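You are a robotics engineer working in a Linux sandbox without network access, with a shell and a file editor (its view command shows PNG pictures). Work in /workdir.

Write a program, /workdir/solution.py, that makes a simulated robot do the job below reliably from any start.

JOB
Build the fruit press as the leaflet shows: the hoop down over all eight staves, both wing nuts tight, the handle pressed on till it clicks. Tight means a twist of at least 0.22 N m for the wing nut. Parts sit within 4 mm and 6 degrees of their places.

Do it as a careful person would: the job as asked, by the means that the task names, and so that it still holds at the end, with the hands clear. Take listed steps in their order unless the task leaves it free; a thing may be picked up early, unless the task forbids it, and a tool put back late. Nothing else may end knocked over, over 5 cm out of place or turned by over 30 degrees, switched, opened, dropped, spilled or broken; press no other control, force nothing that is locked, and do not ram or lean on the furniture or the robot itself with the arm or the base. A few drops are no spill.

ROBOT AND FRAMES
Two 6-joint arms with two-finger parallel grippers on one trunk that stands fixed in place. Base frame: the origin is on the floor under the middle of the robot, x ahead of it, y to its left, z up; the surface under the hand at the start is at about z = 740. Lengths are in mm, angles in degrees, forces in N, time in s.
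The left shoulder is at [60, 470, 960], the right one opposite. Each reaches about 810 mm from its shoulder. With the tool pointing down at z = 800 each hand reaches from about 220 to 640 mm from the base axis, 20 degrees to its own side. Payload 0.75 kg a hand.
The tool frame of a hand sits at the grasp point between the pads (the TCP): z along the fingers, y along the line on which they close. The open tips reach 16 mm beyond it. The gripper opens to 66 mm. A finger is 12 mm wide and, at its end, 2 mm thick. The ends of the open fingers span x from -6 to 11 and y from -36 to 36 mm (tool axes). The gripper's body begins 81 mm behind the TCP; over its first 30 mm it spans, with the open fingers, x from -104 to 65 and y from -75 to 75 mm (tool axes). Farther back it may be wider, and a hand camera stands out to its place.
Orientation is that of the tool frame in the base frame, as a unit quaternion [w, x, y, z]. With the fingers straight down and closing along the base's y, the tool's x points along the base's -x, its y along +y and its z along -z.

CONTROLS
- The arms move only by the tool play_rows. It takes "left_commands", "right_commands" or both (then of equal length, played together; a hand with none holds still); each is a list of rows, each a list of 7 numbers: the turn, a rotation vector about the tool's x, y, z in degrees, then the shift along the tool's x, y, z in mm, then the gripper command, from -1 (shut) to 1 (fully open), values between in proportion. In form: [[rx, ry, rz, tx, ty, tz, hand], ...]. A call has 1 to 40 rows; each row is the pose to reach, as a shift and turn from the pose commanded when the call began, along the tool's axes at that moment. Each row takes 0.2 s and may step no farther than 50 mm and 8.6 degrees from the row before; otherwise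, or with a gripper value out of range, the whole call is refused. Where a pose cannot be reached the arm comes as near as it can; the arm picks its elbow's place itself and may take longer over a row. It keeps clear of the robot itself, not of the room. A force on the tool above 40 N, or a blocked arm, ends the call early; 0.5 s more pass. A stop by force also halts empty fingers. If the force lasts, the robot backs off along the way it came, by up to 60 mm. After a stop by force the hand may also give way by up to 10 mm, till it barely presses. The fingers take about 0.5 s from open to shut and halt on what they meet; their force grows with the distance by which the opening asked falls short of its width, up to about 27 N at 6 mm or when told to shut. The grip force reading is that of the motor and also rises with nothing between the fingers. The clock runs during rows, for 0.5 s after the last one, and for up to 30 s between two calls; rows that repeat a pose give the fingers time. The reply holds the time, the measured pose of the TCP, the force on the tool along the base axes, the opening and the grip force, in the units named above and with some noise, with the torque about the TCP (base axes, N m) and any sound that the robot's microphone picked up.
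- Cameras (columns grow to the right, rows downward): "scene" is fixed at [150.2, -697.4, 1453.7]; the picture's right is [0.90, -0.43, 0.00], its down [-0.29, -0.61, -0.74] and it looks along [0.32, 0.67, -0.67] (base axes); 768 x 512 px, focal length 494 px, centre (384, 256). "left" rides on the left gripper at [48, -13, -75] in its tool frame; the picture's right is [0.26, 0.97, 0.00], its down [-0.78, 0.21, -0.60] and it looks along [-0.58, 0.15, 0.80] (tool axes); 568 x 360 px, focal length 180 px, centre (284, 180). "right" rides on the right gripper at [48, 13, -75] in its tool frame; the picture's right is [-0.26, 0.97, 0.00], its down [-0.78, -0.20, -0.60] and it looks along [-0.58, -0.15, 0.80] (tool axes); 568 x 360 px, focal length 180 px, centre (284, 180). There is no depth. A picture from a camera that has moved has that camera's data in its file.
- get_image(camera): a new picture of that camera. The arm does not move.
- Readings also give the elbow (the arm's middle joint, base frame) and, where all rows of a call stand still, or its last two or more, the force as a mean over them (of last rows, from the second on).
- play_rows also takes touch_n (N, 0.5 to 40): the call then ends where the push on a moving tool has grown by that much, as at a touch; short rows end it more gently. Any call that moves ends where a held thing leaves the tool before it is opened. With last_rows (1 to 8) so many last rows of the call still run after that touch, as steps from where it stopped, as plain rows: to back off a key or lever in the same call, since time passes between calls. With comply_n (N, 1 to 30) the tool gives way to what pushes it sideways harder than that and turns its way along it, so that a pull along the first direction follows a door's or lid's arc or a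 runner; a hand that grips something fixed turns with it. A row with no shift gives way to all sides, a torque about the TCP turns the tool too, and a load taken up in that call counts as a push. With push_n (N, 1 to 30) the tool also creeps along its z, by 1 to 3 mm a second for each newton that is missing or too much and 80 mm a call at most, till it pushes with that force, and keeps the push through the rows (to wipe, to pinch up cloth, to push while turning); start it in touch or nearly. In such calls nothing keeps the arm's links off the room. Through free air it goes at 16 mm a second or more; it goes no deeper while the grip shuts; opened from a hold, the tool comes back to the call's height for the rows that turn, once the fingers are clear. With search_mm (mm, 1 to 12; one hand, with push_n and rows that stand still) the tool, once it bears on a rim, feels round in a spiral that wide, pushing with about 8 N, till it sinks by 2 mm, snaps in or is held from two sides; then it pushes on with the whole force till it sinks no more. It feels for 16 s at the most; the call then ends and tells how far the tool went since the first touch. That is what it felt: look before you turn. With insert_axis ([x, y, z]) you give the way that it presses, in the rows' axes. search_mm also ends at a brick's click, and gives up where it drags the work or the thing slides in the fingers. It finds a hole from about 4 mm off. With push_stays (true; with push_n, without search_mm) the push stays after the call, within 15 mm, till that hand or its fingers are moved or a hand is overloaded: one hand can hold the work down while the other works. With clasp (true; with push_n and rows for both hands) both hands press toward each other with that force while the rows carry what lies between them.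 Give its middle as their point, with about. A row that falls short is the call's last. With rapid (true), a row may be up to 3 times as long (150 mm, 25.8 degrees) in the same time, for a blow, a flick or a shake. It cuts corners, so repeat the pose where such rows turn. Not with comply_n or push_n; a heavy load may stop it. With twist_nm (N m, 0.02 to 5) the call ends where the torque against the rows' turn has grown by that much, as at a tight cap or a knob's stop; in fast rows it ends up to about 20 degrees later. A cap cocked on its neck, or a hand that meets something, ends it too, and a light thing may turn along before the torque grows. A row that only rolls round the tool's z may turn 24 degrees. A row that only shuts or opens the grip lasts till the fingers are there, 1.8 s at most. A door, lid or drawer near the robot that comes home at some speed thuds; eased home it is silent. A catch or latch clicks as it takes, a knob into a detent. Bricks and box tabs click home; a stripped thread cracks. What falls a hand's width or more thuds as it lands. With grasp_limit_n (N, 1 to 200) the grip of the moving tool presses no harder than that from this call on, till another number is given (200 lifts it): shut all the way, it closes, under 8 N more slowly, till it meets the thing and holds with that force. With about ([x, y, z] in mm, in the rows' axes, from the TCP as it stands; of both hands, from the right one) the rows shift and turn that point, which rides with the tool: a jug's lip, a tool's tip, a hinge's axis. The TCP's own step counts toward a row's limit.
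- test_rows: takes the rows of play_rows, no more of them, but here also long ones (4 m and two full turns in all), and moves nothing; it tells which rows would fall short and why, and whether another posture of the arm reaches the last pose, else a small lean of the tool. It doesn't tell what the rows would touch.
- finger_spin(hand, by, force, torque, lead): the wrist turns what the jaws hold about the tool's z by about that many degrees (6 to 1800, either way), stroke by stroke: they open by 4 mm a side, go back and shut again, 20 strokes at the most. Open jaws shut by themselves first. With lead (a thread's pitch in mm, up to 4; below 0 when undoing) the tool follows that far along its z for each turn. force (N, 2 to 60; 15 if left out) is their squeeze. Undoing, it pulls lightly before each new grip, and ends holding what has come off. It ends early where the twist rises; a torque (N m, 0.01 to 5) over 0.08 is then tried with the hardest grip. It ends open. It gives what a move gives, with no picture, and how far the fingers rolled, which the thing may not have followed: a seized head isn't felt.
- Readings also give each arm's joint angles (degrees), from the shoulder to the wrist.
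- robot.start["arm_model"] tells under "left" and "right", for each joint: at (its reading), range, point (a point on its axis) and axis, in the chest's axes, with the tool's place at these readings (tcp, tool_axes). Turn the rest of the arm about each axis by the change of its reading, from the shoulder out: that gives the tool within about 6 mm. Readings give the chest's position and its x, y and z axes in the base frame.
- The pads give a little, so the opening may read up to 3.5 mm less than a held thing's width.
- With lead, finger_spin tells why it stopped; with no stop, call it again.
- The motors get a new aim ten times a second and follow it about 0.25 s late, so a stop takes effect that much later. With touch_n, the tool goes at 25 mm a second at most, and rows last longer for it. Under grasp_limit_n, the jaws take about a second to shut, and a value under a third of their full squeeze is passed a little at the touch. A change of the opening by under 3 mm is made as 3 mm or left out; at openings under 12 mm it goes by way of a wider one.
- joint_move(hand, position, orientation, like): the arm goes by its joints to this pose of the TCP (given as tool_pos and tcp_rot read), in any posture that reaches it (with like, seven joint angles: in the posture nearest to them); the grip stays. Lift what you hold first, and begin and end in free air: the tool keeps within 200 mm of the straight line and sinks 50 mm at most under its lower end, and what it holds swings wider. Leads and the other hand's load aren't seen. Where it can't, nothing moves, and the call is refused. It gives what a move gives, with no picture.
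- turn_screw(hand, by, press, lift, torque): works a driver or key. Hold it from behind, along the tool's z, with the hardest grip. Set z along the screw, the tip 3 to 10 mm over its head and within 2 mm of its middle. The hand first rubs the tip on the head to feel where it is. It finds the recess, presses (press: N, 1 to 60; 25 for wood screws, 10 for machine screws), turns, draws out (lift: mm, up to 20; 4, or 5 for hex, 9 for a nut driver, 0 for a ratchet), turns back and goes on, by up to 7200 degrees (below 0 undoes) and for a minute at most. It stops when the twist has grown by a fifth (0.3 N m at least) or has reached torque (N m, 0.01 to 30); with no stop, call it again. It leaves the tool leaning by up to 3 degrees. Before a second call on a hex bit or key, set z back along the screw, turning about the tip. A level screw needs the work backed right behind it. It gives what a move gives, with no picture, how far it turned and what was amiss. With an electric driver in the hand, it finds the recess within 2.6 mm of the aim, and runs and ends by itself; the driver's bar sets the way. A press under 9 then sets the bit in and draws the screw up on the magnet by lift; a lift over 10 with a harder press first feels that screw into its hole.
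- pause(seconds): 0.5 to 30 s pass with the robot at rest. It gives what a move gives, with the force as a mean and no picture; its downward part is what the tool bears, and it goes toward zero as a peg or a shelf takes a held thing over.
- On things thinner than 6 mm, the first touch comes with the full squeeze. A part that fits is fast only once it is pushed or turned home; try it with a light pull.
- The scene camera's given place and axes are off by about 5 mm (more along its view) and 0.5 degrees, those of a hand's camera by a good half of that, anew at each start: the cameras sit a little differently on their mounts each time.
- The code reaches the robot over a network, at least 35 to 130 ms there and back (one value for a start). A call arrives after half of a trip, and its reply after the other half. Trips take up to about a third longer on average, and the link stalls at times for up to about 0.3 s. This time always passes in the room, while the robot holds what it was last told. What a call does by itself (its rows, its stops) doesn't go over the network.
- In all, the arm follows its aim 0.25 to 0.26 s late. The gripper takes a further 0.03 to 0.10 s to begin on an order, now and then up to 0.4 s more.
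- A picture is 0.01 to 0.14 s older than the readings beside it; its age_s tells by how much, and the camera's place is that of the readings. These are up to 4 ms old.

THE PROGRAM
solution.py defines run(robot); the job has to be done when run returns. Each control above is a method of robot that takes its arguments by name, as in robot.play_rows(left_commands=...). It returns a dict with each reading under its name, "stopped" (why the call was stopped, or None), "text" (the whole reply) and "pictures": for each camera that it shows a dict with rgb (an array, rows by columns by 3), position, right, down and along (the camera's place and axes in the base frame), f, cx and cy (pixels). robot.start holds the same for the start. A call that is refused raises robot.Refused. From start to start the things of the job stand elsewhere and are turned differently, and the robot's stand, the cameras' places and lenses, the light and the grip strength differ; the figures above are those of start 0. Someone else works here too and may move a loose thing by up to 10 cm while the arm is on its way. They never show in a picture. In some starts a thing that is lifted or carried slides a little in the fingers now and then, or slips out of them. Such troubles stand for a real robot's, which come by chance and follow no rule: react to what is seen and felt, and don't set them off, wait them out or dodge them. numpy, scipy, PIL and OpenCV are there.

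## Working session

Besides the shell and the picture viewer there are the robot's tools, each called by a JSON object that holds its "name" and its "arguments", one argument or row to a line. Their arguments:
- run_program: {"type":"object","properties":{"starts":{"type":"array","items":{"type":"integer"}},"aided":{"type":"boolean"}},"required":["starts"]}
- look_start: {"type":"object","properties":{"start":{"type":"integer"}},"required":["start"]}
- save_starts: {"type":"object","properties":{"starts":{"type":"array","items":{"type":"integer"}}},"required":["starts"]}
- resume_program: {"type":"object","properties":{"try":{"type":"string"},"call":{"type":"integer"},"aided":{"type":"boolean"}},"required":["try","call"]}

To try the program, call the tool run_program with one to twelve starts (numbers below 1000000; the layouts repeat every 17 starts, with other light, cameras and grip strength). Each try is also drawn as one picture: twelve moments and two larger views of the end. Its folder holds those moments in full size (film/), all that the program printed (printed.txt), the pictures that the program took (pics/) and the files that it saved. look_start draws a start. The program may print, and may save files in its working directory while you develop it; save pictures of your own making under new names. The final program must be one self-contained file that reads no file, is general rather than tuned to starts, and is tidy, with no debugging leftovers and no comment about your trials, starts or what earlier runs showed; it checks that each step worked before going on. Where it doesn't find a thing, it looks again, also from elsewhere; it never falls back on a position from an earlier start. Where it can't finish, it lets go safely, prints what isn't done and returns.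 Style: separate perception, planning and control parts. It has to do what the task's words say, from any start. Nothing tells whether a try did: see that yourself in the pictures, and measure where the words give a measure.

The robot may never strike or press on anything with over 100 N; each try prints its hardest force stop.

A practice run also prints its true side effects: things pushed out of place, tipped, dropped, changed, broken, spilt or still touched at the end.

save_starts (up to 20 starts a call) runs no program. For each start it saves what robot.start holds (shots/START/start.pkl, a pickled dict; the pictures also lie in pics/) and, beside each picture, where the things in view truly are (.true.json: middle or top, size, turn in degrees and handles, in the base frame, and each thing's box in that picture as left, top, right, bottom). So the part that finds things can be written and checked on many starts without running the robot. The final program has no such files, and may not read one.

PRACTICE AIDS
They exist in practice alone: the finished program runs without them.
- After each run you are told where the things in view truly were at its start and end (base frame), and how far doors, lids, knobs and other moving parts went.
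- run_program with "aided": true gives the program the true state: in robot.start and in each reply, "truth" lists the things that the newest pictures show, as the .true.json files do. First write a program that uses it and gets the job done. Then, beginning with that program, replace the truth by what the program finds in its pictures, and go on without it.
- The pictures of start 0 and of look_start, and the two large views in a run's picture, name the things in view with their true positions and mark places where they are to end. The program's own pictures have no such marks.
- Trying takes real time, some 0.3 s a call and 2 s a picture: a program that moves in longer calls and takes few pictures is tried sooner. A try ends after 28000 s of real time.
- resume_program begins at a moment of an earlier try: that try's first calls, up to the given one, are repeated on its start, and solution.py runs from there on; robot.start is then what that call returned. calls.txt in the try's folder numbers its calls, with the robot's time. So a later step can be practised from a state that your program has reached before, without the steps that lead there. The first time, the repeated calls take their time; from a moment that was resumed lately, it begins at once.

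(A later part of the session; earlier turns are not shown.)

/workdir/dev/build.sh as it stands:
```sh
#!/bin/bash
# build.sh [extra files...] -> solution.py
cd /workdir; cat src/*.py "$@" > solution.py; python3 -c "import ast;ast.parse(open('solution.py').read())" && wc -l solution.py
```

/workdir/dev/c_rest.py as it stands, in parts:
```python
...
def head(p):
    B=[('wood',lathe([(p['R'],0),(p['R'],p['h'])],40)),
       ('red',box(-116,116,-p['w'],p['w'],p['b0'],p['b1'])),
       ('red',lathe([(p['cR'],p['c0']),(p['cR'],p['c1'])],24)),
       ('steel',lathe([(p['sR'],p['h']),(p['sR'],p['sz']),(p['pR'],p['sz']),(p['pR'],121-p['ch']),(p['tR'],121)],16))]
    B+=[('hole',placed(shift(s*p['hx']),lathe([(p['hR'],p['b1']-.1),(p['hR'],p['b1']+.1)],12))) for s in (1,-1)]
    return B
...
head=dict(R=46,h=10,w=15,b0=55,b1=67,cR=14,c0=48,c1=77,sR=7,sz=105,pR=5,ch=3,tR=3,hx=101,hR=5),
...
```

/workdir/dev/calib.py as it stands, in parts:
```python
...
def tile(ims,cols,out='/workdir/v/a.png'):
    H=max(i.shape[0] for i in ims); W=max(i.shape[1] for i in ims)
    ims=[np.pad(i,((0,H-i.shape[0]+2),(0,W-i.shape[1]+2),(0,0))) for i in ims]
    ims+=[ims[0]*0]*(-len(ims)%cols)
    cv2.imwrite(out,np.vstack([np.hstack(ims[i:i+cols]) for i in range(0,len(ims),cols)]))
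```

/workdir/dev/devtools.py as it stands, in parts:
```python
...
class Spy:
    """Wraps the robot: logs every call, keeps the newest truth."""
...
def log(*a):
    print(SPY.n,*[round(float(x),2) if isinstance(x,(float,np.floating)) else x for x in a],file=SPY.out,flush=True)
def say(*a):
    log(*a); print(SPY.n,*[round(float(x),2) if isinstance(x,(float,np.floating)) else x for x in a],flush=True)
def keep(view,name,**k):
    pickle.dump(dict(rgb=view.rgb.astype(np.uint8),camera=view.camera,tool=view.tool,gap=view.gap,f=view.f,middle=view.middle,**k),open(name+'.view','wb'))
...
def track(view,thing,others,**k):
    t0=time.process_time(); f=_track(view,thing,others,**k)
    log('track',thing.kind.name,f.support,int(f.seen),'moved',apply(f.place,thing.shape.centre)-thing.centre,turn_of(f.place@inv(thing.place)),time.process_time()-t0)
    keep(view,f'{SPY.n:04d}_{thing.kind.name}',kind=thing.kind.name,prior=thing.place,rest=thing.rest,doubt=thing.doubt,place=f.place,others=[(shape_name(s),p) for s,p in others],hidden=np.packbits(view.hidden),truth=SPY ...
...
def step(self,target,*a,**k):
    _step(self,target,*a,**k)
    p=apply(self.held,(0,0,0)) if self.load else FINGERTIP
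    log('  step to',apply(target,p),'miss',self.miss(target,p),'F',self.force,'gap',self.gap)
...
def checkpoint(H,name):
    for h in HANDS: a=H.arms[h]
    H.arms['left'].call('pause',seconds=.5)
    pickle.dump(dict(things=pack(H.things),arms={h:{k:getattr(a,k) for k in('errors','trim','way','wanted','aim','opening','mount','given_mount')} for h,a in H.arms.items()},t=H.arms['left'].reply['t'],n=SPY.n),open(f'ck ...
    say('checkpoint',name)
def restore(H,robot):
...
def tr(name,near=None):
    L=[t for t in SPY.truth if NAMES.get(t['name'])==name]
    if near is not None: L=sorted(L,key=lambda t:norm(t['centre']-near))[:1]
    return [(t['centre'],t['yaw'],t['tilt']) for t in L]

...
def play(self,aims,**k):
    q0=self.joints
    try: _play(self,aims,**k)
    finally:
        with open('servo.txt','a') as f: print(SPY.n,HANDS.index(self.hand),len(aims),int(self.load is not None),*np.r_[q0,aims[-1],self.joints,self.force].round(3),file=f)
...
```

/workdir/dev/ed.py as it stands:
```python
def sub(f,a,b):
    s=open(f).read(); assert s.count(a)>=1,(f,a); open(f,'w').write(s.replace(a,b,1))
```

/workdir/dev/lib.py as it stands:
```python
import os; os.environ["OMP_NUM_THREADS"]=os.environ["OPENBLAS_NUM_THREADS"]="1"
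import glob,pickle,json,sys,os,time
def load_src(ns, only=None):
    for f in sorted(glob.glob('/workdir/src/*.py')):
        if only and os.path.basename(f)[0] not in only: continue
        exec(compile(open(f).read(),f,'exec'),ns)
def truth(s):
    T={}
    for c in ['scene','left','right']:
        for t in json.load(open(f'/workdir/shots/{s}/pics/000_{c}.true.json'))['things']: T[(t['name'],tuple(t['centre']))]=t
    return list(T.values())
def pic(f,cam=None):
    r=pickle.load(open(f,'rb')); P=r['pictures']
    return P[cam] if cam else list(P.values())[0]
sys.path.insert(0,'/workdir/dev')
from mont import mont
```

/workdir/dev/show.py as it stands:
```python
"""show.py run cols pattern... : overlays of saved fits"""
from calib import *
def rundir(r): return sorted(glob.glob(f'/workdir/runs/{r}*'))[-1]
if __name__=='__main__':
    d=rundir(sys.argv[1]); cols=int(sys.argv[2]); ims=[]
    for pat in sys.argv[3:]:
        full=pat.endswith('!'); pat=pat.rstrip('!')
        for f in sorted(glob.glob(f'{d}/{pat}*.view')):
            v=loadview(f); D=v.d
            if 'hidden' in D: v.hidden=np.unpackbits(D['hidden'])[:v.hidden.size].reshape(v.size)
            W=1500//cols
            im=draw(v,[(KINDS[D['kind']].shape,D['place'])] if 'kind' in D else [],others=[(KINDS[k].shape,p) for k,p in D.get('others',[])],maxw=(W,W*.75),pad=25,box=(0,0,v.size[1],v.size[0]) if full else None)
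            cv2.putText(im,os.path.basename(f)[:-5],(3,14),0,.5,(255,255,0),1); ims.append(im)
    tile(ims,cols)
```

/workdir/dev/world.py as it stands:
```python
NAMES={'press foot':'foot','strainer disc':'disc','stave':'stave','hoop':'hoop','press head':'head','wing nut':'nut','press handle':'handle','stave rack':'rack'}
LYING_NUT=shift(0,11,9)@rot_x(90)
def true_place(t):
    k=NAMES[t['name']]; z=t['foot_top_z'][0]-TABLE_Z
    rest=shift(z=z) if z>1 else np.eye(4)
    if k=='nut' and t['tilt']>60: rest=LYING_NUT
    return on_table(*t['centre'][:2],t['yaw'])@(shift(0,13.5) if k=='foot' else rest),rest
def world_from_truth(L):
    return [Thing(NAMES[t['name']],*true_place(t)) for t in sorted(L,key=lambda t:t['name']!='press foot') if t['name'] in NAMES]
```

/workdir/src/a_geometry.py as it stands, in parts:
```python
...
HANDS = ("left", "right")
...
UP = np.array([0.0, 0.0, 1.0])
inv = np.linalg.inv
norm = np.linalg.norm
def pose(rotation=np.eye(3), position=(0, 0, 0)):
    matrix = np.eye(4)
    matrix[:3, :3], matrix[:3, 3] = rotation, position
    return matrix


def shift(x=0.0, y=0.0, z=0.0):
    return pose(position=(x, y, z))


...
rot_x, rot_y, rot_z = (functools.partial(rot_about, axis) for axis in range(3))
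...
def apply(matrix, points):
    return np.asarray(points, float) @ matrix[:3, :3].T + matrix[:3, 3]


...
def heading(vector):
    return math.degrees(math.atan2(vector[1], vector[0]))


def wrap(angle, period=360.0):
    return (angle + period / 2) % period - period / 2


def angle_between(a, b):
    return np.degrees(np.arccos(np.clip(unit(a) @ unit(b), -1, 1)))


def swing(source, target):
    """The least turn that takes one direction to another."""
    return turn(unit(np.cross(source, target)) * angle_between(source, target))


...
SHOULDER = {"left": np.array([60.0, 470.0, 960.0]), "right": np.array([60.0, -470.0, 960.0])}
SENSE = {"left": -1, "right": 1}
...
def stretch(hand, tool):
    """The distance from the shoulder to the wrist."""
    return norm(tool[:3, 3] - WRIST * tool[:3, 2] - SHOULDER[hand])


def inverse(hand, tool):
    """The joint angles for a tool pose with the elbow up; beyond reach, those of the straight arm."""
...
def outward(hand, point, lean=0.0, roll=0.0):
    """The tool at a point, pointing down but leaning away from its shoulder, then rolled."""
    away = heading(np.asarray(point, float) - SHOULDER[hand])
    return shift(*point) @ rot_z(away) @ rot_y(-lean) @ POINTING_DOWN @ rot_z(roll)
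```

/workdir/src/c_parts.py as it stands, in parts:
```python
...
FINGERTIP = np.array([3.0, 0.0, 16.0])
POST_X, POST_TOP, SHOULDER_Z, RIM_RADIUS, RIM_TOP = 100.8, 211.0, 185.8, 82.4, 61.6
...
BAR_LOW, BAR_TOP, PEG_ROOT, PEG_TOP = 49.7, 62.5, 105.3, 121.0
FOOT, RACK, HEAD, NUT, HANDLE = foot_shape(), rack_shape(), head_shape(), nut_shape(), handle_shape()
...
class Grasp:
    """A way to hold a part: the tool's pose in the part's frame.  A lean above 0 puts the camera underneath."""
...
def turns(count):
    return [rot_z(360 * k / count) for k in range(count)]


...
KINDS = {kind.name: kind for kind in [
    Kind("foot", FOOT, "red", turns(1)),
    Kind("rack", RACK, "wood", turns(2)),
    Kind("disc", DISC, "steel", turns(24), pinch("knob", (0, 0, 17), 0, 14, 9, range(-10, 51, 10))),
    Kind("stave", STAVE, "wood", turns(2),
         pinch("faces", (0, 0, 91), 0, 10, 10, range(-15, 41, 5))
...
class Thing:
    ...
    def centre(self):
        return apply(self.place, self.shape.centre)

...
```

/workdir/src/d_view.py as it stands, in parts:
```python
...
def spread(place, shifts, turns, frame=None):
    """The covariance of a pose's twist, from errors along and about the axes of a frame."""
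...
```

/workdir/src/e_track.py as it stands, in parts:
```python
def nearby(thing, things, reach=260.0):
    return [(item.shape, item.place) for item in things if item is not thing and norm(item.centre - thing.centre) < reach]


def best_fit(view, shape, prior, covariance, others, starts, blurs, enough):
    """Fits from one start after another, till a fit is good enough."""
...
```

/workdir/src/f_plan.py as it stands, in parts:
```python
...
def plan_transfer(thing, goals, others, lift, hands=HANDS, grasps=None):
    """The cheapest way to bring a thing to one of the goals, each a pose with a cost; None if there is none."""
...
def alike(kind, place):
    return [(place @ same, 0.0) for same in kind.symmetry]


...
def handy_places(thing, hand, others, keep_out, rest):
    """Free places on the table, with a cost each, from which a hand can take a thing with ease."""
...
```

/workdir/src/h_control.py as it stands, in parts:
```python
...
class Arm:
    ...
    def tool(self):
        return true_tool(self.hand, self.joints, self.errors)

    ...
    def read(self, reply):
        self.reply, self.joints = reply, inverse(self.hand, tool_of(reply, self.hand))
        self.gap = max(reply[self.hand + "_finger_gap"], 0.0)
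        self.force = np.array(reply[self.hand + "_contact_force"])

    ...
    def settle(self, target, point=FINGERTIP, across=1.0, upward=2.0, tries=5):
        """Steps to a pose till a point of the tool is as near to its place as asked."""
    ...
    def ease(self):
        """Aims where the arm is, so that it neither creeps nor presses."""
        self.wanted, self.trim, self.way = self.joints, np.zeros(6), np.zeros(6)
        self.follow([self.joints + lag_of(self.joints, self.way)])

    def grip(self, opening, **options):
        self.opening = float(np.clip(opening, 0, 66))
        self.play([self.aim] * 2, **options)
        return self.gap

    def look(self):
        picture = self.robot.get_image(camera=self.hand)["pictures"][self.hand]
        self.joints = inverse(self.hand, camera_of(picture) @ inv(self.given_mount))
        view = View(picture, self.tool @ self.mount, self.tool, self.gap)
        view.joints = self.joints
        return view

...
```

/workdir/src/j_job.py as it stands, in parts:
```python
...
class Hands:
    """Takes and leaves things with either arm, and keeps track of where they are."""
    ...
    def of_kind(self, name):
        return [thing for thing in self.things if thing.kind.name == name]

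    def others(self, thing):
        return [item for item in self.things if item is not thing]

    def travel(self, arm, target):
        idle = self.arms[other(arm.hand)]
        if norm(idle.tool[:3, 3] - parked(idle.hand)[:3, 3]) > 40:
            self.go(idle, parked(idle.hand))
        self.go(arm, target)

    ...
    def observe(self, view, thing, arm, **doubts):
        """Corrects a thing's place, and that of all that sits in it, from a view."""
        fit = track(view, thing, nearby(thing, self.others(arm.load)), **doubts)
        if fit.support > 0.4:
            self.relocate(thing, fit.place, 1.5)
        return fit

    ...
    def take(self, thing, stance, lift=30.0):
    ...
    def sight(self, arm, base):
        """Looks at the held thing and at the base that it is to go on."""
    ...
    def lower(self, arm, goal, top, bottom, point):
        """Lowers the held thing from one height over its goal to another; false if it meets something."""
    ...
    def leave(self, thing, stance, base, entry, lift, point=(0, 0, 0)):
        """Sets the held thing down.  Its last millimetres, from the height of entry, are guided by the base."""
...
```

```bash
cd /workdir && cat > dev/e9.py <<'EOF'
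def rd(arm): 
    r=arm.reply; return 'z',apply(arm.tool,(0,0,16)),'F',arm.force,'T',np.array(r[arm.hand+'_wrist_torque'])*100,'gap',arm.gap,'q6',arm.joints[5],'aim6',arm.aim[5]
def roll(arm,to,step,**k):
    n=int(np.ceil(abs(to-arm.aim[5])/step)); arm.play([np.r_[arm.aim[:5],q] for q in np.linspace(arm.aim[5],to,n+1)[1:]],**k); arm.wanted=np.r_[arm.wanted[:5],to]
def see_nut(v,t,others):
    cov=spread(t.place,(3,3,2),(1,1,20),shift(*t.centre))
    f=best_fit(v,NUT,t.place,spread(t.place,(3,3,2),(1,1,200),shift(*t.centre)),others,[t.place@rot_z(a) for a in (0,30,-30,60,-60,90)],(7,4.5,2.8,1.6,.9),.7)
    keep(v,f'{SPY.n:04d}_nut',kind='nut',place=f.place,others=[]); t.place=f.place; log('nut',f.support,f.place[:3,3],heading(f.place[:2,0]),tr('nut',t.centre))
def run(robot):
    robot=Spy(robot); H=Hands(robot); at=restore(H,robot)
    foot=H.things[0]; arm=H.arms['right']
    if at=='seated':
        t=min(H.of_kind('nut'),key=lambda t:t.centre[1])
        post=min((POST_X,-POST_X),key=lambda x:apply(foot.place,(x,0,0))[1]); t.place=foot.place@shift(post,0,199)
        arm.ease(); arm.grip(66)
        def axis(z): 
            R=swing(arm.tool[:3,2],-UP)@pose(arm.tool[:3,:3]); return shift(*t.place[:3,3]+(0,0,z+16))@R
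        arm.settle(axis(8),(0,0,16),across=2); roll(arm,-30,22); see_nut(arm.look(),t,[])
        off=wrap(heading((inv(arm.tool)@t.place)[:2,0]),180); say('off',off)
        roll(arm,arm.aim[5]+off,22); arm.settle(axis(4),(0,0,16)); see_nut(arm.look(),t,[])
        arm.grip(22); say(*rd(arm),tr('nut',arm.tool[:3,3])); roll(arm,arm.aim[5]+45,10)
        for i in range(30):
            try: roll(arm,arm.aim[5]+5,3)
            except Stopped as e: say(e)
            v=arm.look(); keep(v,f'{SPY.n:04d}_turn'); say(i,*rd(arm),tr('nut',arm.tool[:3,3])[0][1])
            if arm.reply['right_wrist_torque'][2]>.7: break
        roll(arm,arm.aim[5]-10,3); v=arm.look(); say(i,*rd(arm),tr('nut',arm.tool[:3,3])[0][1])
        arm.grip(66); arm.step(shift(z=40)@arm.tool); checkpoint(H,'tight')
EOF
dev/build.sh dev/devtools.py dev/e9.py
```

```text
1472 solution.py
```

{"name": "resume_program", "arguments": {
  "try": "027_start13",
  "call": 725,
  "aided": true
}}

```text
start 13: the program crashed; ended at 902 s after 2 calls; force stops 1, the hardest at 40 N; side effects: fp nut is still touched; picture: runs/029_start13/film.png
truly, at the start (base frame, mm): press foot middle [565.0, -31.0, 845.0], turned -90.0 degrees; strainer disc middle [388.0, -223.0, 753.0], turned -101.0 degrees; stave middle [436.0, 231.0, 802.0], turned -98.0 degrees; stave middle [486.0, 224.0, 802.0], turned -98.0 degrees; stave middle [536.0, 217.0, 802.0], turned -98.0 degrees; stave middle [585.0, 210.0, 802.0], turned -98.0 degrees; stave middle [427.0, 162.0, 802.0], turned -98.0 degrees; stave middle [476.0, 155.0, 802.0], turned -98.0 degrees; stave middle [526.0, 148.0, 802.0], turned -98.0 degrees; stave middle [575.0, 141.0, 802.0], turned -98.0 degrees; hoop middle [402.0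, -378.0, 749.0], turned 178.0 degrees; press head middle [647.0, -346.0, 800.0], turned -81.0 degrees; wing nut middle [302.0, -81.0, 749.0], turned -2.0 degrees; wing nut middle [315.0, 42.0, 749.0], turned 147.0 degrees; press handle middle [743.0, 227.0, 751.0], turned -88.0 degrees; stave rack middle [506.0, 186.0, 753.0], turned -98.0 degrees
truly, at the end (base frame, mm): press foot middle [351.0, -19.0, 845.0], turned -91.0 degrees; strainer disc middle [365.0, -18.0, 803.0], turned 16.0 degrees; stave middle [325.0, -57.0, 840.0], turned 135.0 degrees; stave middle [403.0, 19.0, 840.0], turned 134.0 degrees; stave middle [365.0, 35.0, 840.0], turned -1.0 degrees; stave middle [419.0, -20.0, 840.0], turned -91.0 degrees; stave middle [326.0, 20.0, 840.0], turned -136.0 degrees; stave middle [402.0, -58.0, 840.0], turned 44.0 degrees; stave middle [309.0, -18.0, 840.0], turned -90.0 degrees; stave middle [364.0, -74.0, 840.0], turned 180.0 degrees; hoop middle [365.0, -20.0, 885.0], turned 140.0 degrees; press head middle [365.0, -19.0, 935.0], turned -91.0 degrees; wing nut middle [363.0, -119.0, 950.0], turned 35.0 degrees; press handle middle [743.0, 227.0, 751.0], turned -88.0 degrees; stave rack middle [506.0, 186.0, 753.0], turned -98.0 degrees
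725 restored /workdir/runs/027_start13/ckpt_seated.pkl
Traceback (most recent call last):
  File "solution.py", line 1459, in run
    arm.ease(); arm.grip(66)
                ~~~~~~~~^^^^
  File "solution.py", line 1153, in grip
    self.play([self.aim] * 2, **options)
    ~~~~~~~~~^^^^^^^^^^^^^^^^^^^^^^^^^^^
  File "solution.py", line 1441, in play
    try: _play(self,aims,**k)
         ~~~~~^^^^^^^^^^^^^^^
  File "solution.py", line 1087, in play
    raise Stopped(reply["stopped"] or "a pose was out of reach")
<run_path>.Stopped: stopped in row 1 (right hand): the force on the tool passed its limit at 40 N (the readings are from after the stop); the commanded pose is now the measured one
```

```bash
cd /workdir && cut -c1-150 runs/029*/log.txt
```

```text
725 restored /workdir/runs/027_start13/ckpt_seated.pkl
727    # play_rows ['stopped in row 1 (right hand): the force on the tool passed its limit at 40 N (the readings are from after the stop); the command
```

```bash
cd /workdir/dev && cat > a_bias.py <<'EOF'
from calib import *
exec(open('world.py').read())
for f in sorted(sum([glob.glob(f'/workdir/runs/{sys.argv[1]}*/{p}*.view') for p in sys.argv[2:]],[])):
    d=pickle.load(open(f,'rb'))
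    if 'kind' not in d: continue
    S=KINDS[d['kind']].shape; c=apply(d['place'],S.centre)
    L=[t for t in d['truth'] if NAMES.get(t['name'])==d['kind']]
    if L:
        t=min(L,key=lambda t:norm(t['centre']-c)); print(os.path.basename(f),c,'est-true',c-t['centre'],'tilt',angle_between(d['place'][:3,2],UP).round(1),t['tilt'])
EOF
python3 a_bias.py 026 0; python3 a_bias.py 025 05
```

```text
0587_nut.view [ 301.26 -280.47  752.3 ] est-true [-2.74 -1.47  1.3 ] tilt 0.1 0
0590_nut.view [ 301.18 -280.73  753.27] est-true [-2.82 -1.73  2.27] tilt 0.1 0
0599_foot.view [343.36 -21.06 846.23] est-true [ 0.36 -1.06  1.23] tilt 0.3 0
0599_held_nut.view [ 347.33 -125.4   996.72] est-true [ 1.33 -3.4   2.72] tilt 2.7 4
0603_foot.view [342.21 -21.16 845.97] est-true [-0.79 -1.16  0.97] tilt 0.4 0
0603_held_nut.view [ 347.49 -122.63  972.12] est-true [ 1.49 -2.63  3.12] tilt 0.2 2
0613_foot.view [343.28 -20.88 846.77] est-true [ 0.28 -0.88  1.77] tilt 0.1 0
0613_held_nut.view [ 347.16 -123.55  959.86] est-true [ 1.16 -2.55  2.86] tilt 1.1 0
0507_foot.view [341.19 -21.72 847.06] est-true [-1.81 -1.72  2.06] tilt 0.3 0
0507_held_stave.view [309.29 -55.08 875.61] est-true [-1.71 -1.08  1.61] tilt 0.7 0
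0509_foot.view [341.21 -20.69 846.71] est-true [-1.79 -0.69  1.71] tilt 0.2 0
0509_held_stave.view [310.47 -57.43 865.14] est-true [-2.53 -0.43  1.14] tilt 0.5 1
0521_stave.view [311.31 -56.34 840.98] est-true [-2.69 -0.34  0.98] tilt 0.2 0
0524_hoop.view [ 400.6  -379.9   747.18] est-true [-1.4  -1.9  -1.82] tilt 0.3 0
0527_hoop.view [ 399.65 -380.2   748.41] est-true [-2.35 -2.2  -0.59] tilt 0.4 0
0536_foot.view [339.94 -21.08 845.29] est-true [-3.06 -1.08  0.29] tilt 0.5 0
0536_held_hoop.view [364.75 -21.46 928.82] est-true [-2.25 -0.46 -0.18] tilt 1.0 1
0540_foot.view [340.16 -20.72 846.56] est-true [-2.84 -0.72  1.56] tilt 0.3 0
0540_held_hoop.view [354.62 -23.21 905.89] est-true [-2.38 -1.21 -0.11] tilt 0.8 1
0550_hoop.view [355.29 -22.2  884.46] est-true [-1.71 -1.2  -0.54] tilt 0.2 0
0553_head.view [ 645.89 -349.12  800.34] est-true [-1.11 -3.12  0.34] tilt 0.6 0
0555_head.view [ 645.48 -349.01  800.15] est-true [-1.52 -3.01  0.15] tilt 0.7 0
0565_foot.view [342.2  -21.13 845.45] est-true [-0.8  -1.13  0.45] tilt 0.1 0
0565_held_head.view [359.82 -23.6  984.1 ] est-true [-0.18 -2.6   2.1 ] tilt 0.4 1
0570_foot.view [341.93 -21.07 845.5 ] est-true [-1.07 -1.07  0.5 ] tilt 0.0 0
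0570_held_head.view [356.16 -22.62 969.95] est-true [-0.84 -2.62  1.95] tilt 0.6 1
0584_head.view [356.26 -23.54 937.96] est-true [-0.74 -3.54  2.96] tilt 0.4 0
```

```bash
cd /workdir && cat > dev/e9.py <<'EOF'
def rd(arm): 
    r=arm.reply; return 'z',apply(arm.tool,(0,0,16)),'F',arm.force,'T',np.array(r[arm.hand+'_wrist_torque'])*100,'gap',arm.gap,'q6',arm.joints[5],'aim6',arm.aim[5]
def roll(arm,to,step,**k):
    s=SENSE[arm.hand]; to=s*to
    n=int(np.ceil(abs(to-arm.aim[5])/step))
    if n: arm.play([np.r_[arm.aim[:5],q] for q in np.linspace(arm.aim[5],to,n+1)[1:]],**k); arm.wanted=np.r_[arm.wanted[:5],to]
def see_nut(v,t,others):
    f=best_fit(v,NUT,t.place,spread(t.place,(3,3,2),(1,1,200),shift(*t.centre)),others,[t.place@rot_z(a) for a in (0,30,-30,60,-60,90)],(7,4.5,2.8,1.6,.9),.7)
    keep(v,f'{SPY.n:04d}_nut',kind='nut',place=f.place,others=[],truth=SPY.truth); t.place=f.place; log('nut',f.support,f.place[:3,3],heading(f.place[:2,0]),tr('nut',t.centre))
def screw(H,arm,t,bar):
    s=SENSE[arm.hand]
    def axis():
        R=swing(arm.tool[:3,2],-UP)@pose(arm.tool[:3,:3]); return shift(*t.place[:2,3],bar+5+16)@R
    for i in range(16):
        arm.grip(66); roll(arm,-75,22); see_nut(arm.look(),t,[])
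        off=wrap(heading((inv(arm.tool)@t.place)[:2,0]),180); log('off',off)
        if abs(off)>30: roll(arm,s*arm.aim[5]+off,22)
        arm.settle(axis(),(0,0,16),across=1.5,upward=1.5,tries=3); arm.grip(23); log('shut',*rd(arm))
        try: roll(arm,150,7,twist_nm=.12); log(*rd(arm))
        except Stopped as e: say(i,e,*rd(arm)); break
    for i in range(30):
        if s*arm.aim[5]>160: break
        try: roll(arm,s*arm.aim[5]+4,2)
        except Stopped as e: say(e)
        v=arm.look(); keep(v,f'{SPY.n:04d}_turn'); say(i,*rd(arm),tr('nut',arm.tool[:3,3])[0][1])
        if arm.reply[arm.hand+'_wrist_torque'][2]>.6: break
    roll(arm,s*arm.aim[5]-15,3); v=arm.look(); say(i,*rd(arm),tr('nut',arm.tool[:3,3])[0][1])
    arm.grip(66); arm.step(shift(z=40)@arm.tool)
def run(robot):
    robot=Spy(robot); H=Hands(robot); at=restore(H,robot)
    foot=H.things[0]
    g=Grasp("tips",(0,0,15),90,41,5,0,0)
    if at=='head':
      for k,h in enumerate(('right','left')):
        t=sorted(H.of_kind('nut'),key=lambda t:t.centre[1])[k]
        post=sorted((POST_X,-POST_X),key=lambda x:apply(foot.place,(x,0,0))[1])[k]
        goals=[(foot.place@shift(post,0,POST_TOP-5)@rot_z(a),0) for a in range(0,360,20)]
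        goals=[(p,c) for p,c in goals if -110<SENSE[h]*inverse(h,p@g.tool)[5]<-60]
        p=plan_transfer(t,goals,H.others(t),30,hands=[h],grasps=[g]); say(p.cost,inverse(h,p.leave.tool))
        H.take(t,p.take); arm=H.arms[h]; local=inv(foot.place)@p.leave.place
        goal=lambda: foot.place@local
        H.travel(arm,shift(z=30)@goal()@inv(arm.held)); H.sight(arm,foot)
        arm.settle(shift(z=14)@goal()@inv(arm.held),apply(arm.held,(0,0,0)),across=1.5,upward=3,tries=4); H.sight(arm,foot)
        arm.settle(shift(z=9)@goal()@inv(arm.held),apply(arm.held,(0,0,0)),across=.8,upward=2.5,tries=4)
        say(H.lower(arm,goal(),9,0,(0,0,0))); H.sight(arm,foot); say(*rd(arm),tr('nut'))
        roll(arm,SENSE[h]*arm.aim[5]+180,12); say(*rd(arm)); t.place=arm.tool@arm.held; arm.load=None; t.seat=foot
        screw(H,arm,t,foot.place[2,3]+198.6)
        checkpoint(H,'nut'+h)
EOF
dev/build.sh dev/devtools.py dev/e9.py
```

```text
1492 solution.py
```

{"name": "resume_program", "arguments": {
  "try": "025_start13",
  "call": 585,
  "aided": true
}}

```text
start 13: the program crashed; ended at 752 s after 56 calls; force stops 0; side effects: none; picture: runs/030_start13/film.png
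truly, at the start (base frame, mm): press foot middle [565.0, -31.0, 845.0], turned -90.0 degrees; strainer disc middle [388.0, -223.0, 753.0], turned -101.0 degrees; stave middle [436.0, 231.0, 802.0], turned -98.0 degrees; stave middle [486.0, 224.0, 802.0], turned -98.0 degrees; stave middle [536.0, 217.0, 802.0], turned -98.0 degrees; stave middle [585.0, 210.0, 802.0], turned -98.0 degrees; stave middle [427.0, 162.0, 802.0], turned -98.0 degrees; stave middle [476.0, 155.0, 802.0], turned -98.0 degrees; stave middle [526.0, 148.0, 802.0], turned -98.0 degrees; stave middle [575.0, 141.0, 802.0], turned -98.0 degrees; hoop middle [402.0, -378.0, 749.0], turned 178.0 degrees; press head middle [647.0, -346.0, 800.0], turned -81.0 degrees; wing nut middle [302.0, -81.0, 749.0], turned -2.0 degrees; wing nut middle [315.0, 42.0, 749.0], turned 147.0 degrees; press handle middle [743.0, 227.0, 751.0], turned -88.0 degrees; stave rack middle [506.0, 186.0, 753.0], turned -98.0 degrees
truly, at the end (base frame, mm): press foot middle [343.0, -20.0, 845.0], turned -96.0 degrees; strainer disc middle [358.0, -20.0, 803.0], turned 10.0 degrees; stave middle [313.0, -56.0, 840.0], turned 129.0 degrees; stave middle [399.0, 13.0, 840.0], turned 129.0 degrees; stave middle [362.0, 33.0, 840.0], turned -6.0 degrees; stave middle [411.0, -27.0, 840.0], turned -96.0 degrees; stave middle [322.0, 21.0, 840.0], turned -142.0 degrees; stave middle [390.0, -64.0, 840.0], turned 38.0 degrees; stave middle [302.0, -15.0, 840.0], turned -95.0 degrees; stave middle [351.0, -76.0, 840.0], turned 174.0 degrees; hoop middle [357.0, -21.0, 885.0], turned 134.0 degrees; press head middle [355.0, -20.0, 935.0], turned -96.0 degrees; wing nut middle [346.0, -121.0, 955.0], turned 119.0 degrees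; wing nut middle [405.0, 359.0, 751.0], turned -108.0 degrees; press handle middle [743.0, 227.0, 751.0], turned -88.0 degrees; stave rack middle [506.0, 186.0, 753.0], turned -98.0 degrees
585 restored /workdir/runs/025_start13/ckpt_head.pkl
585 0.59 [ 51.   19.1  80.9   0.   80.  -62.4]
609 False
610 z [ 343.9 -116.3  962.4] F [-2.6 -2.1 15. ] T [-43.  20.   2.] gap 40.3 q6 -59.63 aim6 -59.47 [([346.0, -121.0, 957.0], 24.0, 0), ([405.0, 359.0, 751.0], -108.0, 0)]
612 z [ 348.2 -125.8  960.7] F [ -8.8 -15.4  15.9] T [-13.   6.  21.] gap 40.5 q6 119.7 aim6 120.53
Traceback (most recent call last):
  File "solution.py", line 1491, in run
    screw(H,arm,t,foot.place[2,3]+198.6)
    ~~~~~^^^^^^^^^^^^^^^^^^^^^^^^^^^^^^^
  File "solution.py", line 1462, in screw
    arm.settle(axis(),(0,0,16),across=1.5,upward=1.5,tries=3); arm.grip(23); log('shut',*rd(arm))
                                                               ~~~~~~~~^^^^
  File "solution.py", line 1153, in grip
    self.play([self.aim] * 2, **options)
    ~~~~~~~~~^^^^^^^^^^^^^^^^^^^^^^^^^^^
  File "solution.py", line 1441, in play
    try: _play(self,aims,**k)
         ~~~~~^^^^^^^^^^^^^^^
  File "solution.py", line 1087, in play
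    raise Stopped(reply["stopped"] or "a pose was out of reach")
<run_path>.Stopped: stopped in row 2 (right hand): the held thing left the tool; the commanded pose is now the measured one
```

```bash
cd /workdir/dev && sed -n '12,200p' ../runs/030*/log.txt | cut -c1-170; python3 show.py 030 3 '06*_nut'
```

```text
599 held nut 0.68 119 [ 4.5 -0.1  2.1 -0.6  0.9  0.1]
599 track foot 0.61 319 moved [2.  0.5 1.4] [0.2 0.2 0.3] 0.33
600   step to [ 346.8 -122.6  961.1] miss [1.4 1.7 3.2] F [0.8 2.5 2.5] gap 40.5
601   step to [ 346.8 -122.6  961.1] miss [1.2 0.7 2. ] F [0.5 1.1 2.7] gap 40.5
602 held nut 0.62 119 [ 4.4 -0.1  2.1 -0.7  1.1  0.2]
602 track foot 0.64 316 moved [-1.  -0.5 -0. ] [-0.1  0.   0.2] 0.07
603   step to [ 346.2 -122.9  956.3] miss [-0.  -0.2  1.9] F [-0.2  0.2  1.8] gap 40.5
604   step to [ 346.2 -122.9  953.3] miss [ 0.1 -0.5  0.8] F [-0.5  0.2  1.1] gap 40.5
605   step to [ 346.2 -122.9  950.3] miss [ 0.3 -0.3  2.1] F [-1.  -0.6  4.4] gap 40.5
606   step to [ 346.2 -122.9  947.3] miss [-0.5 -1.1  3.1] F [ 0.3 -0.5 11.1] gap 40.3
607   step to [ 346.2 -122.9  947.3] miss [-0.5 -1.1  3. ] F [-0.8 -1.4 12.6] gap 40.3
608   step to [ 346.2 -122.9  947.3] miss [-0.4 -1.   3. ] F [-1.4 -1.3 14.1] gap 40.3
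609   step to [ 346.2 -122.9  947.3] miss [-0.4 -1.   3. ] F [-2.6 -2.1 15. ] gap 40.3
609 False
610 held nut 0.58 120 [ 4.7 -0.1  2.6 -0.8  1.3  0.4]
610 track foot 0.64 332 moved [ 0.3  0.4 -0.6] [-0.1  0.1 -0.1] 0.06
610 z [ 343.9 -116.3  962.4] F [-2.6 -2.1 15. ] T [-43.  20.   2.] gap 40.3 q6 -59.63 aim6 -59.47 [([346.0, -121.0, 957.0], 24.0, 0), ([405.0, 359.0, 751.0], -108.0, 0)]
612 z [ 348.2 -125.8  960.7] F [ -8.8 -15.4  15.9] T [-13.   6.  21.] gap 40.5 q6 119.7 aim6 120.53
616 nut 0.62 [ 348.  -123.3  949.1] -156.94 [([346.0, -121.0, 957.0], -157.0, 0)]
616 off -74.13
618   step to [ 350.8 -122.1  944.4] miss [ 0.3  3.4 -2.5] F [2.3 3.9 0.1] gap 65.5
619   step to [ 350.8 -122.1  944.4] miss [ 0.4  2.3 -2.8] F [2.1 4.  2.5] gap 65.7
620   step to [ 350.8 -122.1  944.4] miss [ 0.   1.  -2.6] F [3.9 5.5 1.9] gap 65.5
621 shut z [ 348.4 -123.3  941.9] F [ 2.5  4.  -0.5] T [-3.  3.  8.] gap 23.1 q6 -148.26 aim6 -148.34
623 z [ 344.6 -122.4  942.2] F [ 0.9  2.2 -0.9] T [ 2. -5. 10.] gap 23.1 q6 149.51 aim6 150.0
627 nut 0.58 [ 348.  -123.4  948.2] 122.35 [([346.0, -121.0, 956.0], -58.0, 0)]
627 off 6.32
628   step to [ 349.9 -125.7  944.4] miss [-0.7 -3.9 -2.9] F [-3.5 -4.6 -1.2] gap 65.7
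629   step to [ 349.9 -125.7  944.4] miss [ 0.8 -2.1 -2.3] F [-2.1 -3.2 -0.3] gap 65.7
630   step to [ 349.9 -125.7  944.4] miss [ 0.5 -0.3 -0.4] F [ 2.3  1.6 -1.4] gap 65.7
631 shut z [ 347.7 -124.2  944. ] F [-0.3  0.6 -3.4] T [-3. -8.  0.] gap 22.9 q6 -74.47 aim6 -74.21
633 z [ 348.  -118.7  946.4] F [2.4 2.9 0. ] T [-8.  4.  8.] gap 23.1 q6 149.42 aim6 150.0
637 nut 0.62 [ 347.6 -124.   948.4] 119.71 [([346.0, -121.0, 955.0], 119.0, 0)]
637 off 8.99
638   step to [ 349.4 -126.4  944.4] miss [1.  2.  3.2] F [3.1 2.4 0.5] gap 65.9
639   step to [ 349.4 -126.4  944.4] miss [-0.1  0.4  1.7] F [3.1 3.9 2. ] gap 65.9
640   step to [ 349.4 -126.4  944.4] miss [-1.1 -1.3 -3.6] F [ 0.2 -0.4  1.2] gap 65.9
641    # play_rows ['stopped in row 2 (right hand): the held thing left the tool; the commanded pose is now the measured one']
```

View /workdir/v/a.png

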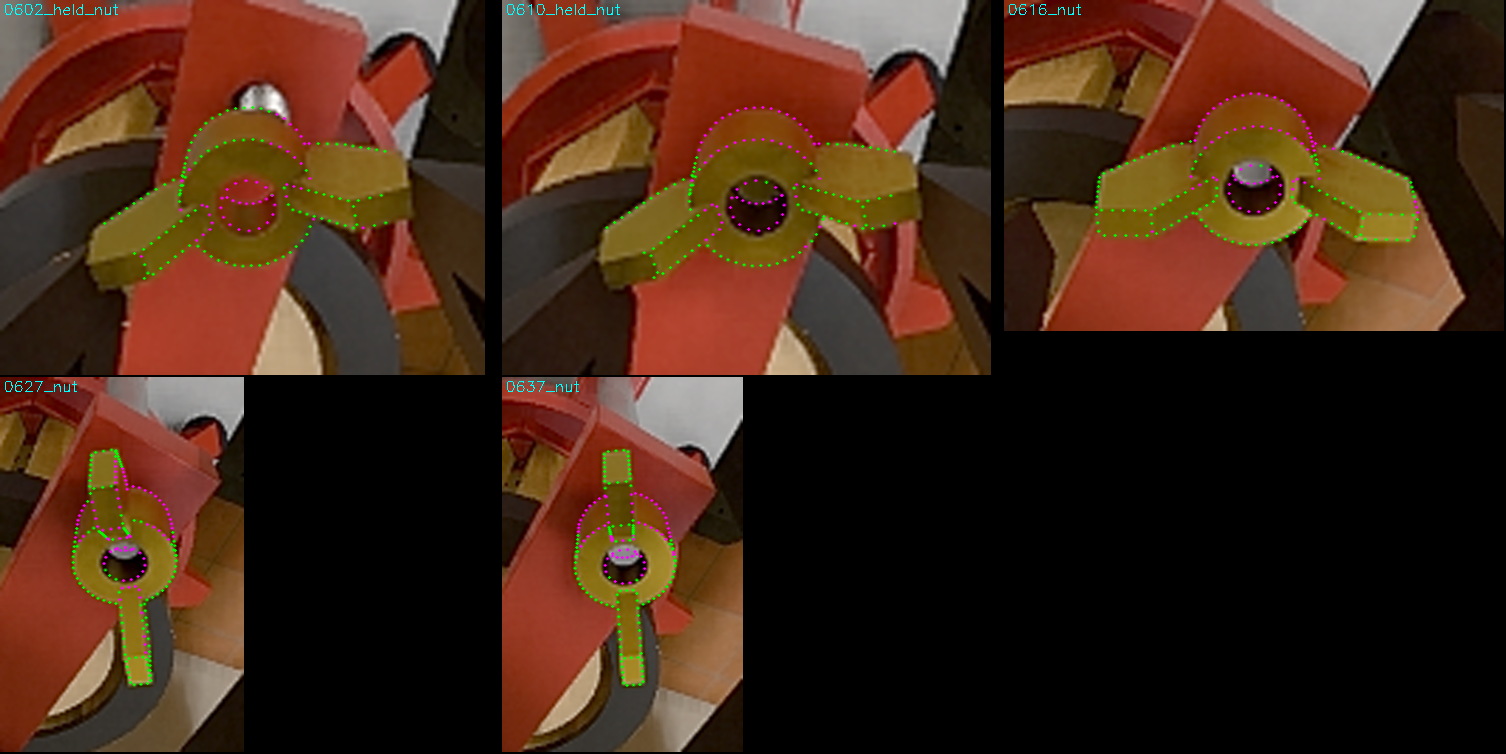

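```bash
cd /workdir && python3 - <<'EOF'
import sys; sys.path.insert(0,'dev')
from ed import sub
sub('dev/e9.py',"return shift(*t.place[:2,3],bar+5+16)@R","return shift(*t.place[:3,3]+(0,0,6.5+16))@R")
sub('dev/e9.py',"across=1.5,upward=1.5,tries=3); arm.grip(23)","across=2,upward=2,tries=6); arm.grip(23)")
sub('dev/e9.py',"say(H.lower(arm,goal(),9,0,(0,0,0)))","say(H.lower(arm,goal(),9,2,(0,0,0)))")
EOF
dev/build.sh dev/devtools.py dev/e9.py
```

```text
1492 solution.py
```

{"name": "resume_program", "arguments": {
  "try": "025_start13",
  "call": 585,
  "aided": true
}}

```text
start 13: the program ran to its end; ended at 1178 s after 285 calls; force stops 0; side effects: none; picture: runs/031_start13/film.png
truly, at the start (base frame, mm): press foot middle [565.0, -31.0, 845.0], turned -90.0 degrees; strainer disc middle [388.0, -223.0, 753.0], turned -101.0 degrees; stave middle [436.0, 231.0, 802.0], turned -98.0 degrees; stave middle [486.0, 224.0, 802.0], turned -98.0 degrees; stave middle [536.0, 217.0, 802.0], turned -98.0 degrees; stave middle [585.0, 210.0, 802.0], turned -98.0 degrees; stave middle [427.0, 162.0, 802.0], turned -98.0 degrees; stave middle [476.0, 155.0, 802.0], turned -98.0 degrees; stave middle [526.0, 148.0, 802.0], turned -98.0 degrees; stave middle [575.0, 141.0, 802.0], turned -98.0 degrees; hoop middle [402.0, -378.0, 749.0], turned 178.0 degrees; press head middle [647.0, -346.0, 800.0], turned -81.0 degrees; wing nut middle [302.0, -81.0, 749.0], turned -2.0 degrees; wing nut middle [315.0, 42.0, 749.0], turned 147.0 degrees; press handle middle [743.0, 227.0, 751.0], turned -88.0 degrees; stave rack middle [506.0, 186.0, 753.0], turned -98.0 degrees
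truly, at the end (base frame, mm): press foot middle [343.0, -20.0, 845.0], turned -96.0 degrees; strainer disc middle [358.0, -20.0, 803.0], turned 10.0 degrees; stave middle [313.0, -56.0, 840.0], turned 129.0 degrees; stave middle [399.0, 13.0, 840.0], turned 129.0 degrees; stave middle [362.0, 33.0, 840.0], turned -6.0 degrees; stave middle [411.0, -27.0, 840.0], turned -96.0 degrees; stave middle [322.0, 22.0, 840.0], turned -142.0 degrees; stave middle [391.0, -64.0, 840.0], turned 38.0 degrees; stave middle [302.0, -15.0, 840.0], turned -95.0 degrees; stave middle [351.0, -76.0, 840.0], turned 174.0 degrees; hoop middle [357.0, -21.0, 885.0], turned 134.0 degrees; press head middle [357.0, -20.0, 935.0], turned -96.0 degrees; wing nut middle [346.0, -121.0, 950.0], turned 4.0 degrees; wing nut middle [367.0, 78.0, 950.0], turned 119.0 degrees; press handle middle [743.0, 227.0, 751.0], turned -88.0 degrees; stave rack middle [506.0, 186.0, 753.0], turned -98.0 degrees
585 restored /workdir/runs/025_start13/ckpt_head.pkl
585 0.59 [ 51.   19.1  80.9   0.   80.  -62.4]
608 True
609 z [ 343.5 -115.8  961.9] F [-0.4 -0.8  9.6] T [-13.  16.  -2.] gap 40.3 q6 -59.42 aim6 -59.78 [([346.0, -121.0, 957.0], 24.0, 0), ([405.0, 359.0, 751.0], -108.0, 0)]
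611 z [ 344.3 -118.2  960.9] F [-1.2 -5.1  7.5] T [-4. -4.  8.] gap 40.5 q6 119.67 aim6 120.22
706 10 stopped in row 24 (right hand): the torque grew by the amount asked; the commanded pose is now the measured one z [ 345.  -121.8  944.9] F [-0.8  0.   0.7] T [ 8.  0. -7.] gap 22.9 q6 81.13 aim6 81.13
708 0 z [ 344.2 -120.7  945. ] F [ 0.5 -0.7  1.1] T [-1. -3. 32.] gap 23.3 q6 83.7 aim6 85.13 19.0
710 1 z [ 344.4 -120.7  945. ] F [0.1 0.  0.9] T [ 5.  4. 32.] gap 23.3 q6 87.77 aim6 89.13 14.0
712 2 z [ 344.3 -120.6  944.9] F [-1.2 -1.8  0.6] T [ 1. -1. 46.] gap 23.3 q6 91.79 aim6 93.13 11.0
714 3 z [ 344.4 -120.7  944.9] F [-2.1 -3.3 -0.1] T [11. -3. 56.] gap 23.3 q6 95.48 aim6 97.13 7.0
716 4 z [ 344.5 -120.7  944.8] F [ 1.1 -1.1  0.9] T [-7. 15. 66.] gap 23.3 q6 98.88 aim6 101.13 4.0
718 4 z [ 344.6 -120.7  945. ] F [0.  0.4 0.1] T [-3.  8. -8.] gap 22.7 q6 86.18 aim6 86.13 3.0
721 checkpoint nutright
721 0.26 [ 51.4  29.4  64.4   0.2  86.4 105.2]
746 True
747 z [369.4  84.1 961.3] F [ 0.4 -1.5 -3.1] T [ -7. -12.   5.] gap 40.5 q6 104.79 aim6 104.74 [([346.0, -121.0, 950.0], 3.0, 0), ([367.0, 79.0, 959.0], -36.0, 1)]
749 z [362.4  74.8 962.3] F [  7.1 -14.8   0.1] T [-8. -7.  5.] gap 40.5 q6 -74.91 aim6 -75.26
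859 12 stopped in row 19 (left hand): the torque grew by the amount asked; the commanded pose is now the measured one z [364.4  76.6 947.6] F [ 2.6 -2.7  0.3] T [-3.  3. -3.] gap 24.4 q6 -46.3 aim6 -46.3
861 0 z [363.2  77.3 947.6] F [ 1.1 -0.7  0.1] T [-1. -7.  8.] gap 21.4 q6 -49.35 aim6 -50.3 123.0
863 1 z [362.9  77.5 947.6] F [ 0.4 -1.5  0.8] T [ 3. -1. 52.] gap 22.1 q6 -52.42 aim6 -54.3 123.0
865 2 z [362.7  77.5 947.5] F [-0.1 -1.7  3.2] T [-7.  2. 73.] gap 22.1 q6 -55.8 aim6 -58.3 119.0
867 2 z [363.3  77.6 947.6] F [ 0.6 -0.2 -0.3] T [-5.  1. -7.] gap 21.4 q6 -42.9 aim6 -43.3 119.0
870 checkpoint nutleft
```

```bash
cd /workdir/dev && grep '#' ../runs/031*/log.txt | cut -c1-200; grep pause ../runs/031*/calls.txt | tail -2; python3 - <<'EOF'
from calib import *
ims=[]
for f,b in [('025_start13/0565_held_head',(230,110,350,260)),('026_start13/0620_back',(190,220,290,345)),('025_start13/0555_head',(240,80,360,230)),('025_start13/0540_held_hoop',(190,270,420,360))]:
    d=pickle.load(open(f'../runs/{f}.view','rb')); im=d['rgb'][b[1]:b[3],b[0]:b[2],::-1]; s=500/max(im.shape[:2]); ims.append(cv2.resize(im,None,fx=s,fy=s,interpolation=cv2.INTER_CUBIC))
im=cv2.imread('../shots/0/pics/000_scene.png')[150:310,450:680]; ims.append(cv2.resize(im,None,fx=2.2,fy=2.2,interpolation=cv2.INTER_CUBIC))
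tile(ims,3)
EOF
```

```text
706    # play_rows ['stopped in row 24 (right hand): the torque grew by the amount asked; the commanded pose is now the measured one']
859    # play_rows ['stopped in row 19 (left hand): the torque grew by the amount asked; the commanded pose is now the measured one']
721 911.7 s pause
870 1178.0 s pause
```

View /workdir/v/a.png

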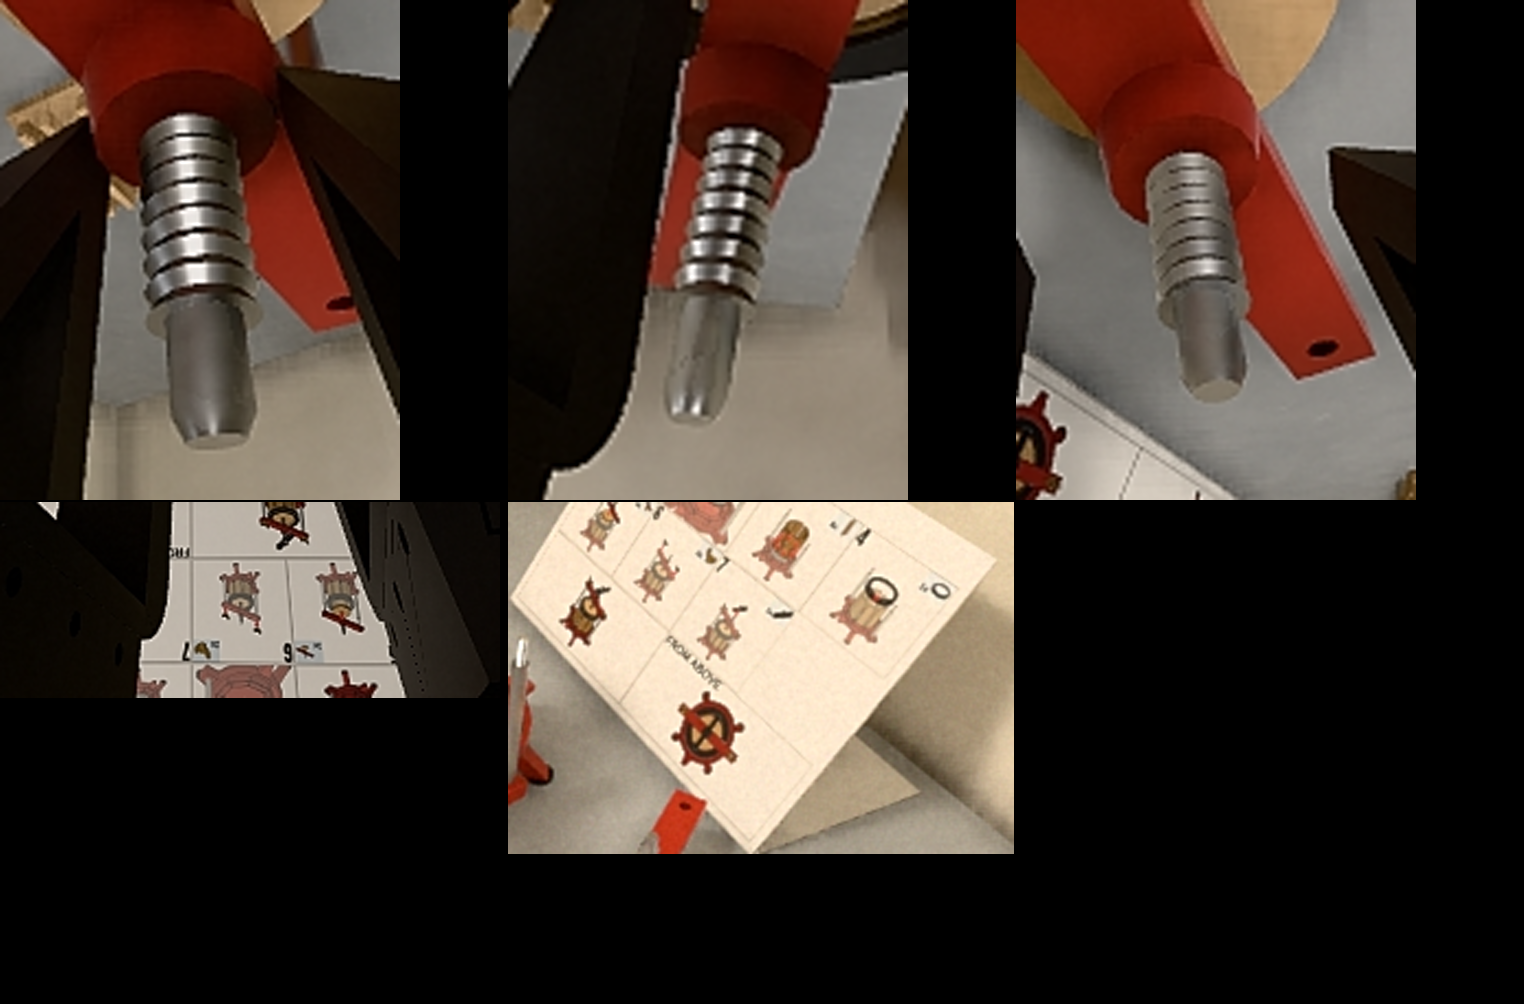

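```bash
cd /workdir && cat > dev/e10.py <<'EOF'
def rd(arm): 
    r=arm.reply; return 'z',apply(arm.tool,FINGERTIP),'F',arm.force,'T',np.array(r[arm.hand+'_wrist_torque'])*100,'gap',arm.gap
def move(H,t,goals,base,entry,lift,**k):
    p=plan_transfer(t,goals,H.others(t),lift,**k)
    if not p: return False
    say('transfer',t.kind.name,p.hand,p.grasp.name,p.grasp.lean,p.cost,p.take.opening,p.leave.opening)
    H.take(t,p.take); H.leave(t,p.leave,base,entry,lift)
    a=H.arms[p.hand]; v=a.look(); f=track(v,t,nearby(t,H.things)); say('left',t.kind.name,f.support,t.centre,tr(t.kind.name,t.centre),tr('foot')); return True
def run(robot):
    robot=Spy(robot); H=Hands(robot); at=restore(H,robot)
    foot=H.things[0]; head=H.of_kind('head')[0]; t=H.of_kind('handle')[0]
    if at=='nutleft':
        goals=alike(t.kind,head.place@shift(z=PEG_TOP-8))
        if not move(H,t,goals,head,8,30):
            say(move(H,t,[(p@s,c) for p,c in handy_places(t,'left',H.others(t),np.zeros((0,2)),np.eye(4)) for s in turns(2)],None,0,30))
            say(move(H,t,goals,head,8,30))
        checkpoint(H,'handle'); at='handle'
    if at=='handle':
        top=apply(t.place,(0,0,23)); h=min(HANDS,key=lambda h:norm(top-SHOULDER[h])); arm=H.arms[h]
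        for lean in range(0,40,2):
            T=outward(h,top,lean)@shift(*-FINGERTIP)
            if stretch(h,shift(z=30)@T)<585: break
        say(h,lean); arm.grip(0); H.travel(arm,shift(z=30)@T); H.observe(arm.look(),t,arm); T[:3,3]+=apply(t.place,(0,0,23))-top
        arm.settle(shift(z=6)@T)
        for z in range(2,-24,-2):
            try: arm.step(shift(z=z)@T,gain=0)
            except Stopped as e: say(e); break
            arm.look(); say(z,*rd(arm),tr('handle'))
            if arm.force[2]>33: break
        arm.step(shift(z=30)@T); H.observe(arm.look(),t,arm); say(tr('handle'))
EOF
dev/build.sh dev/devtools.py dev/e10.py
```

```text
1474 solution.py
```

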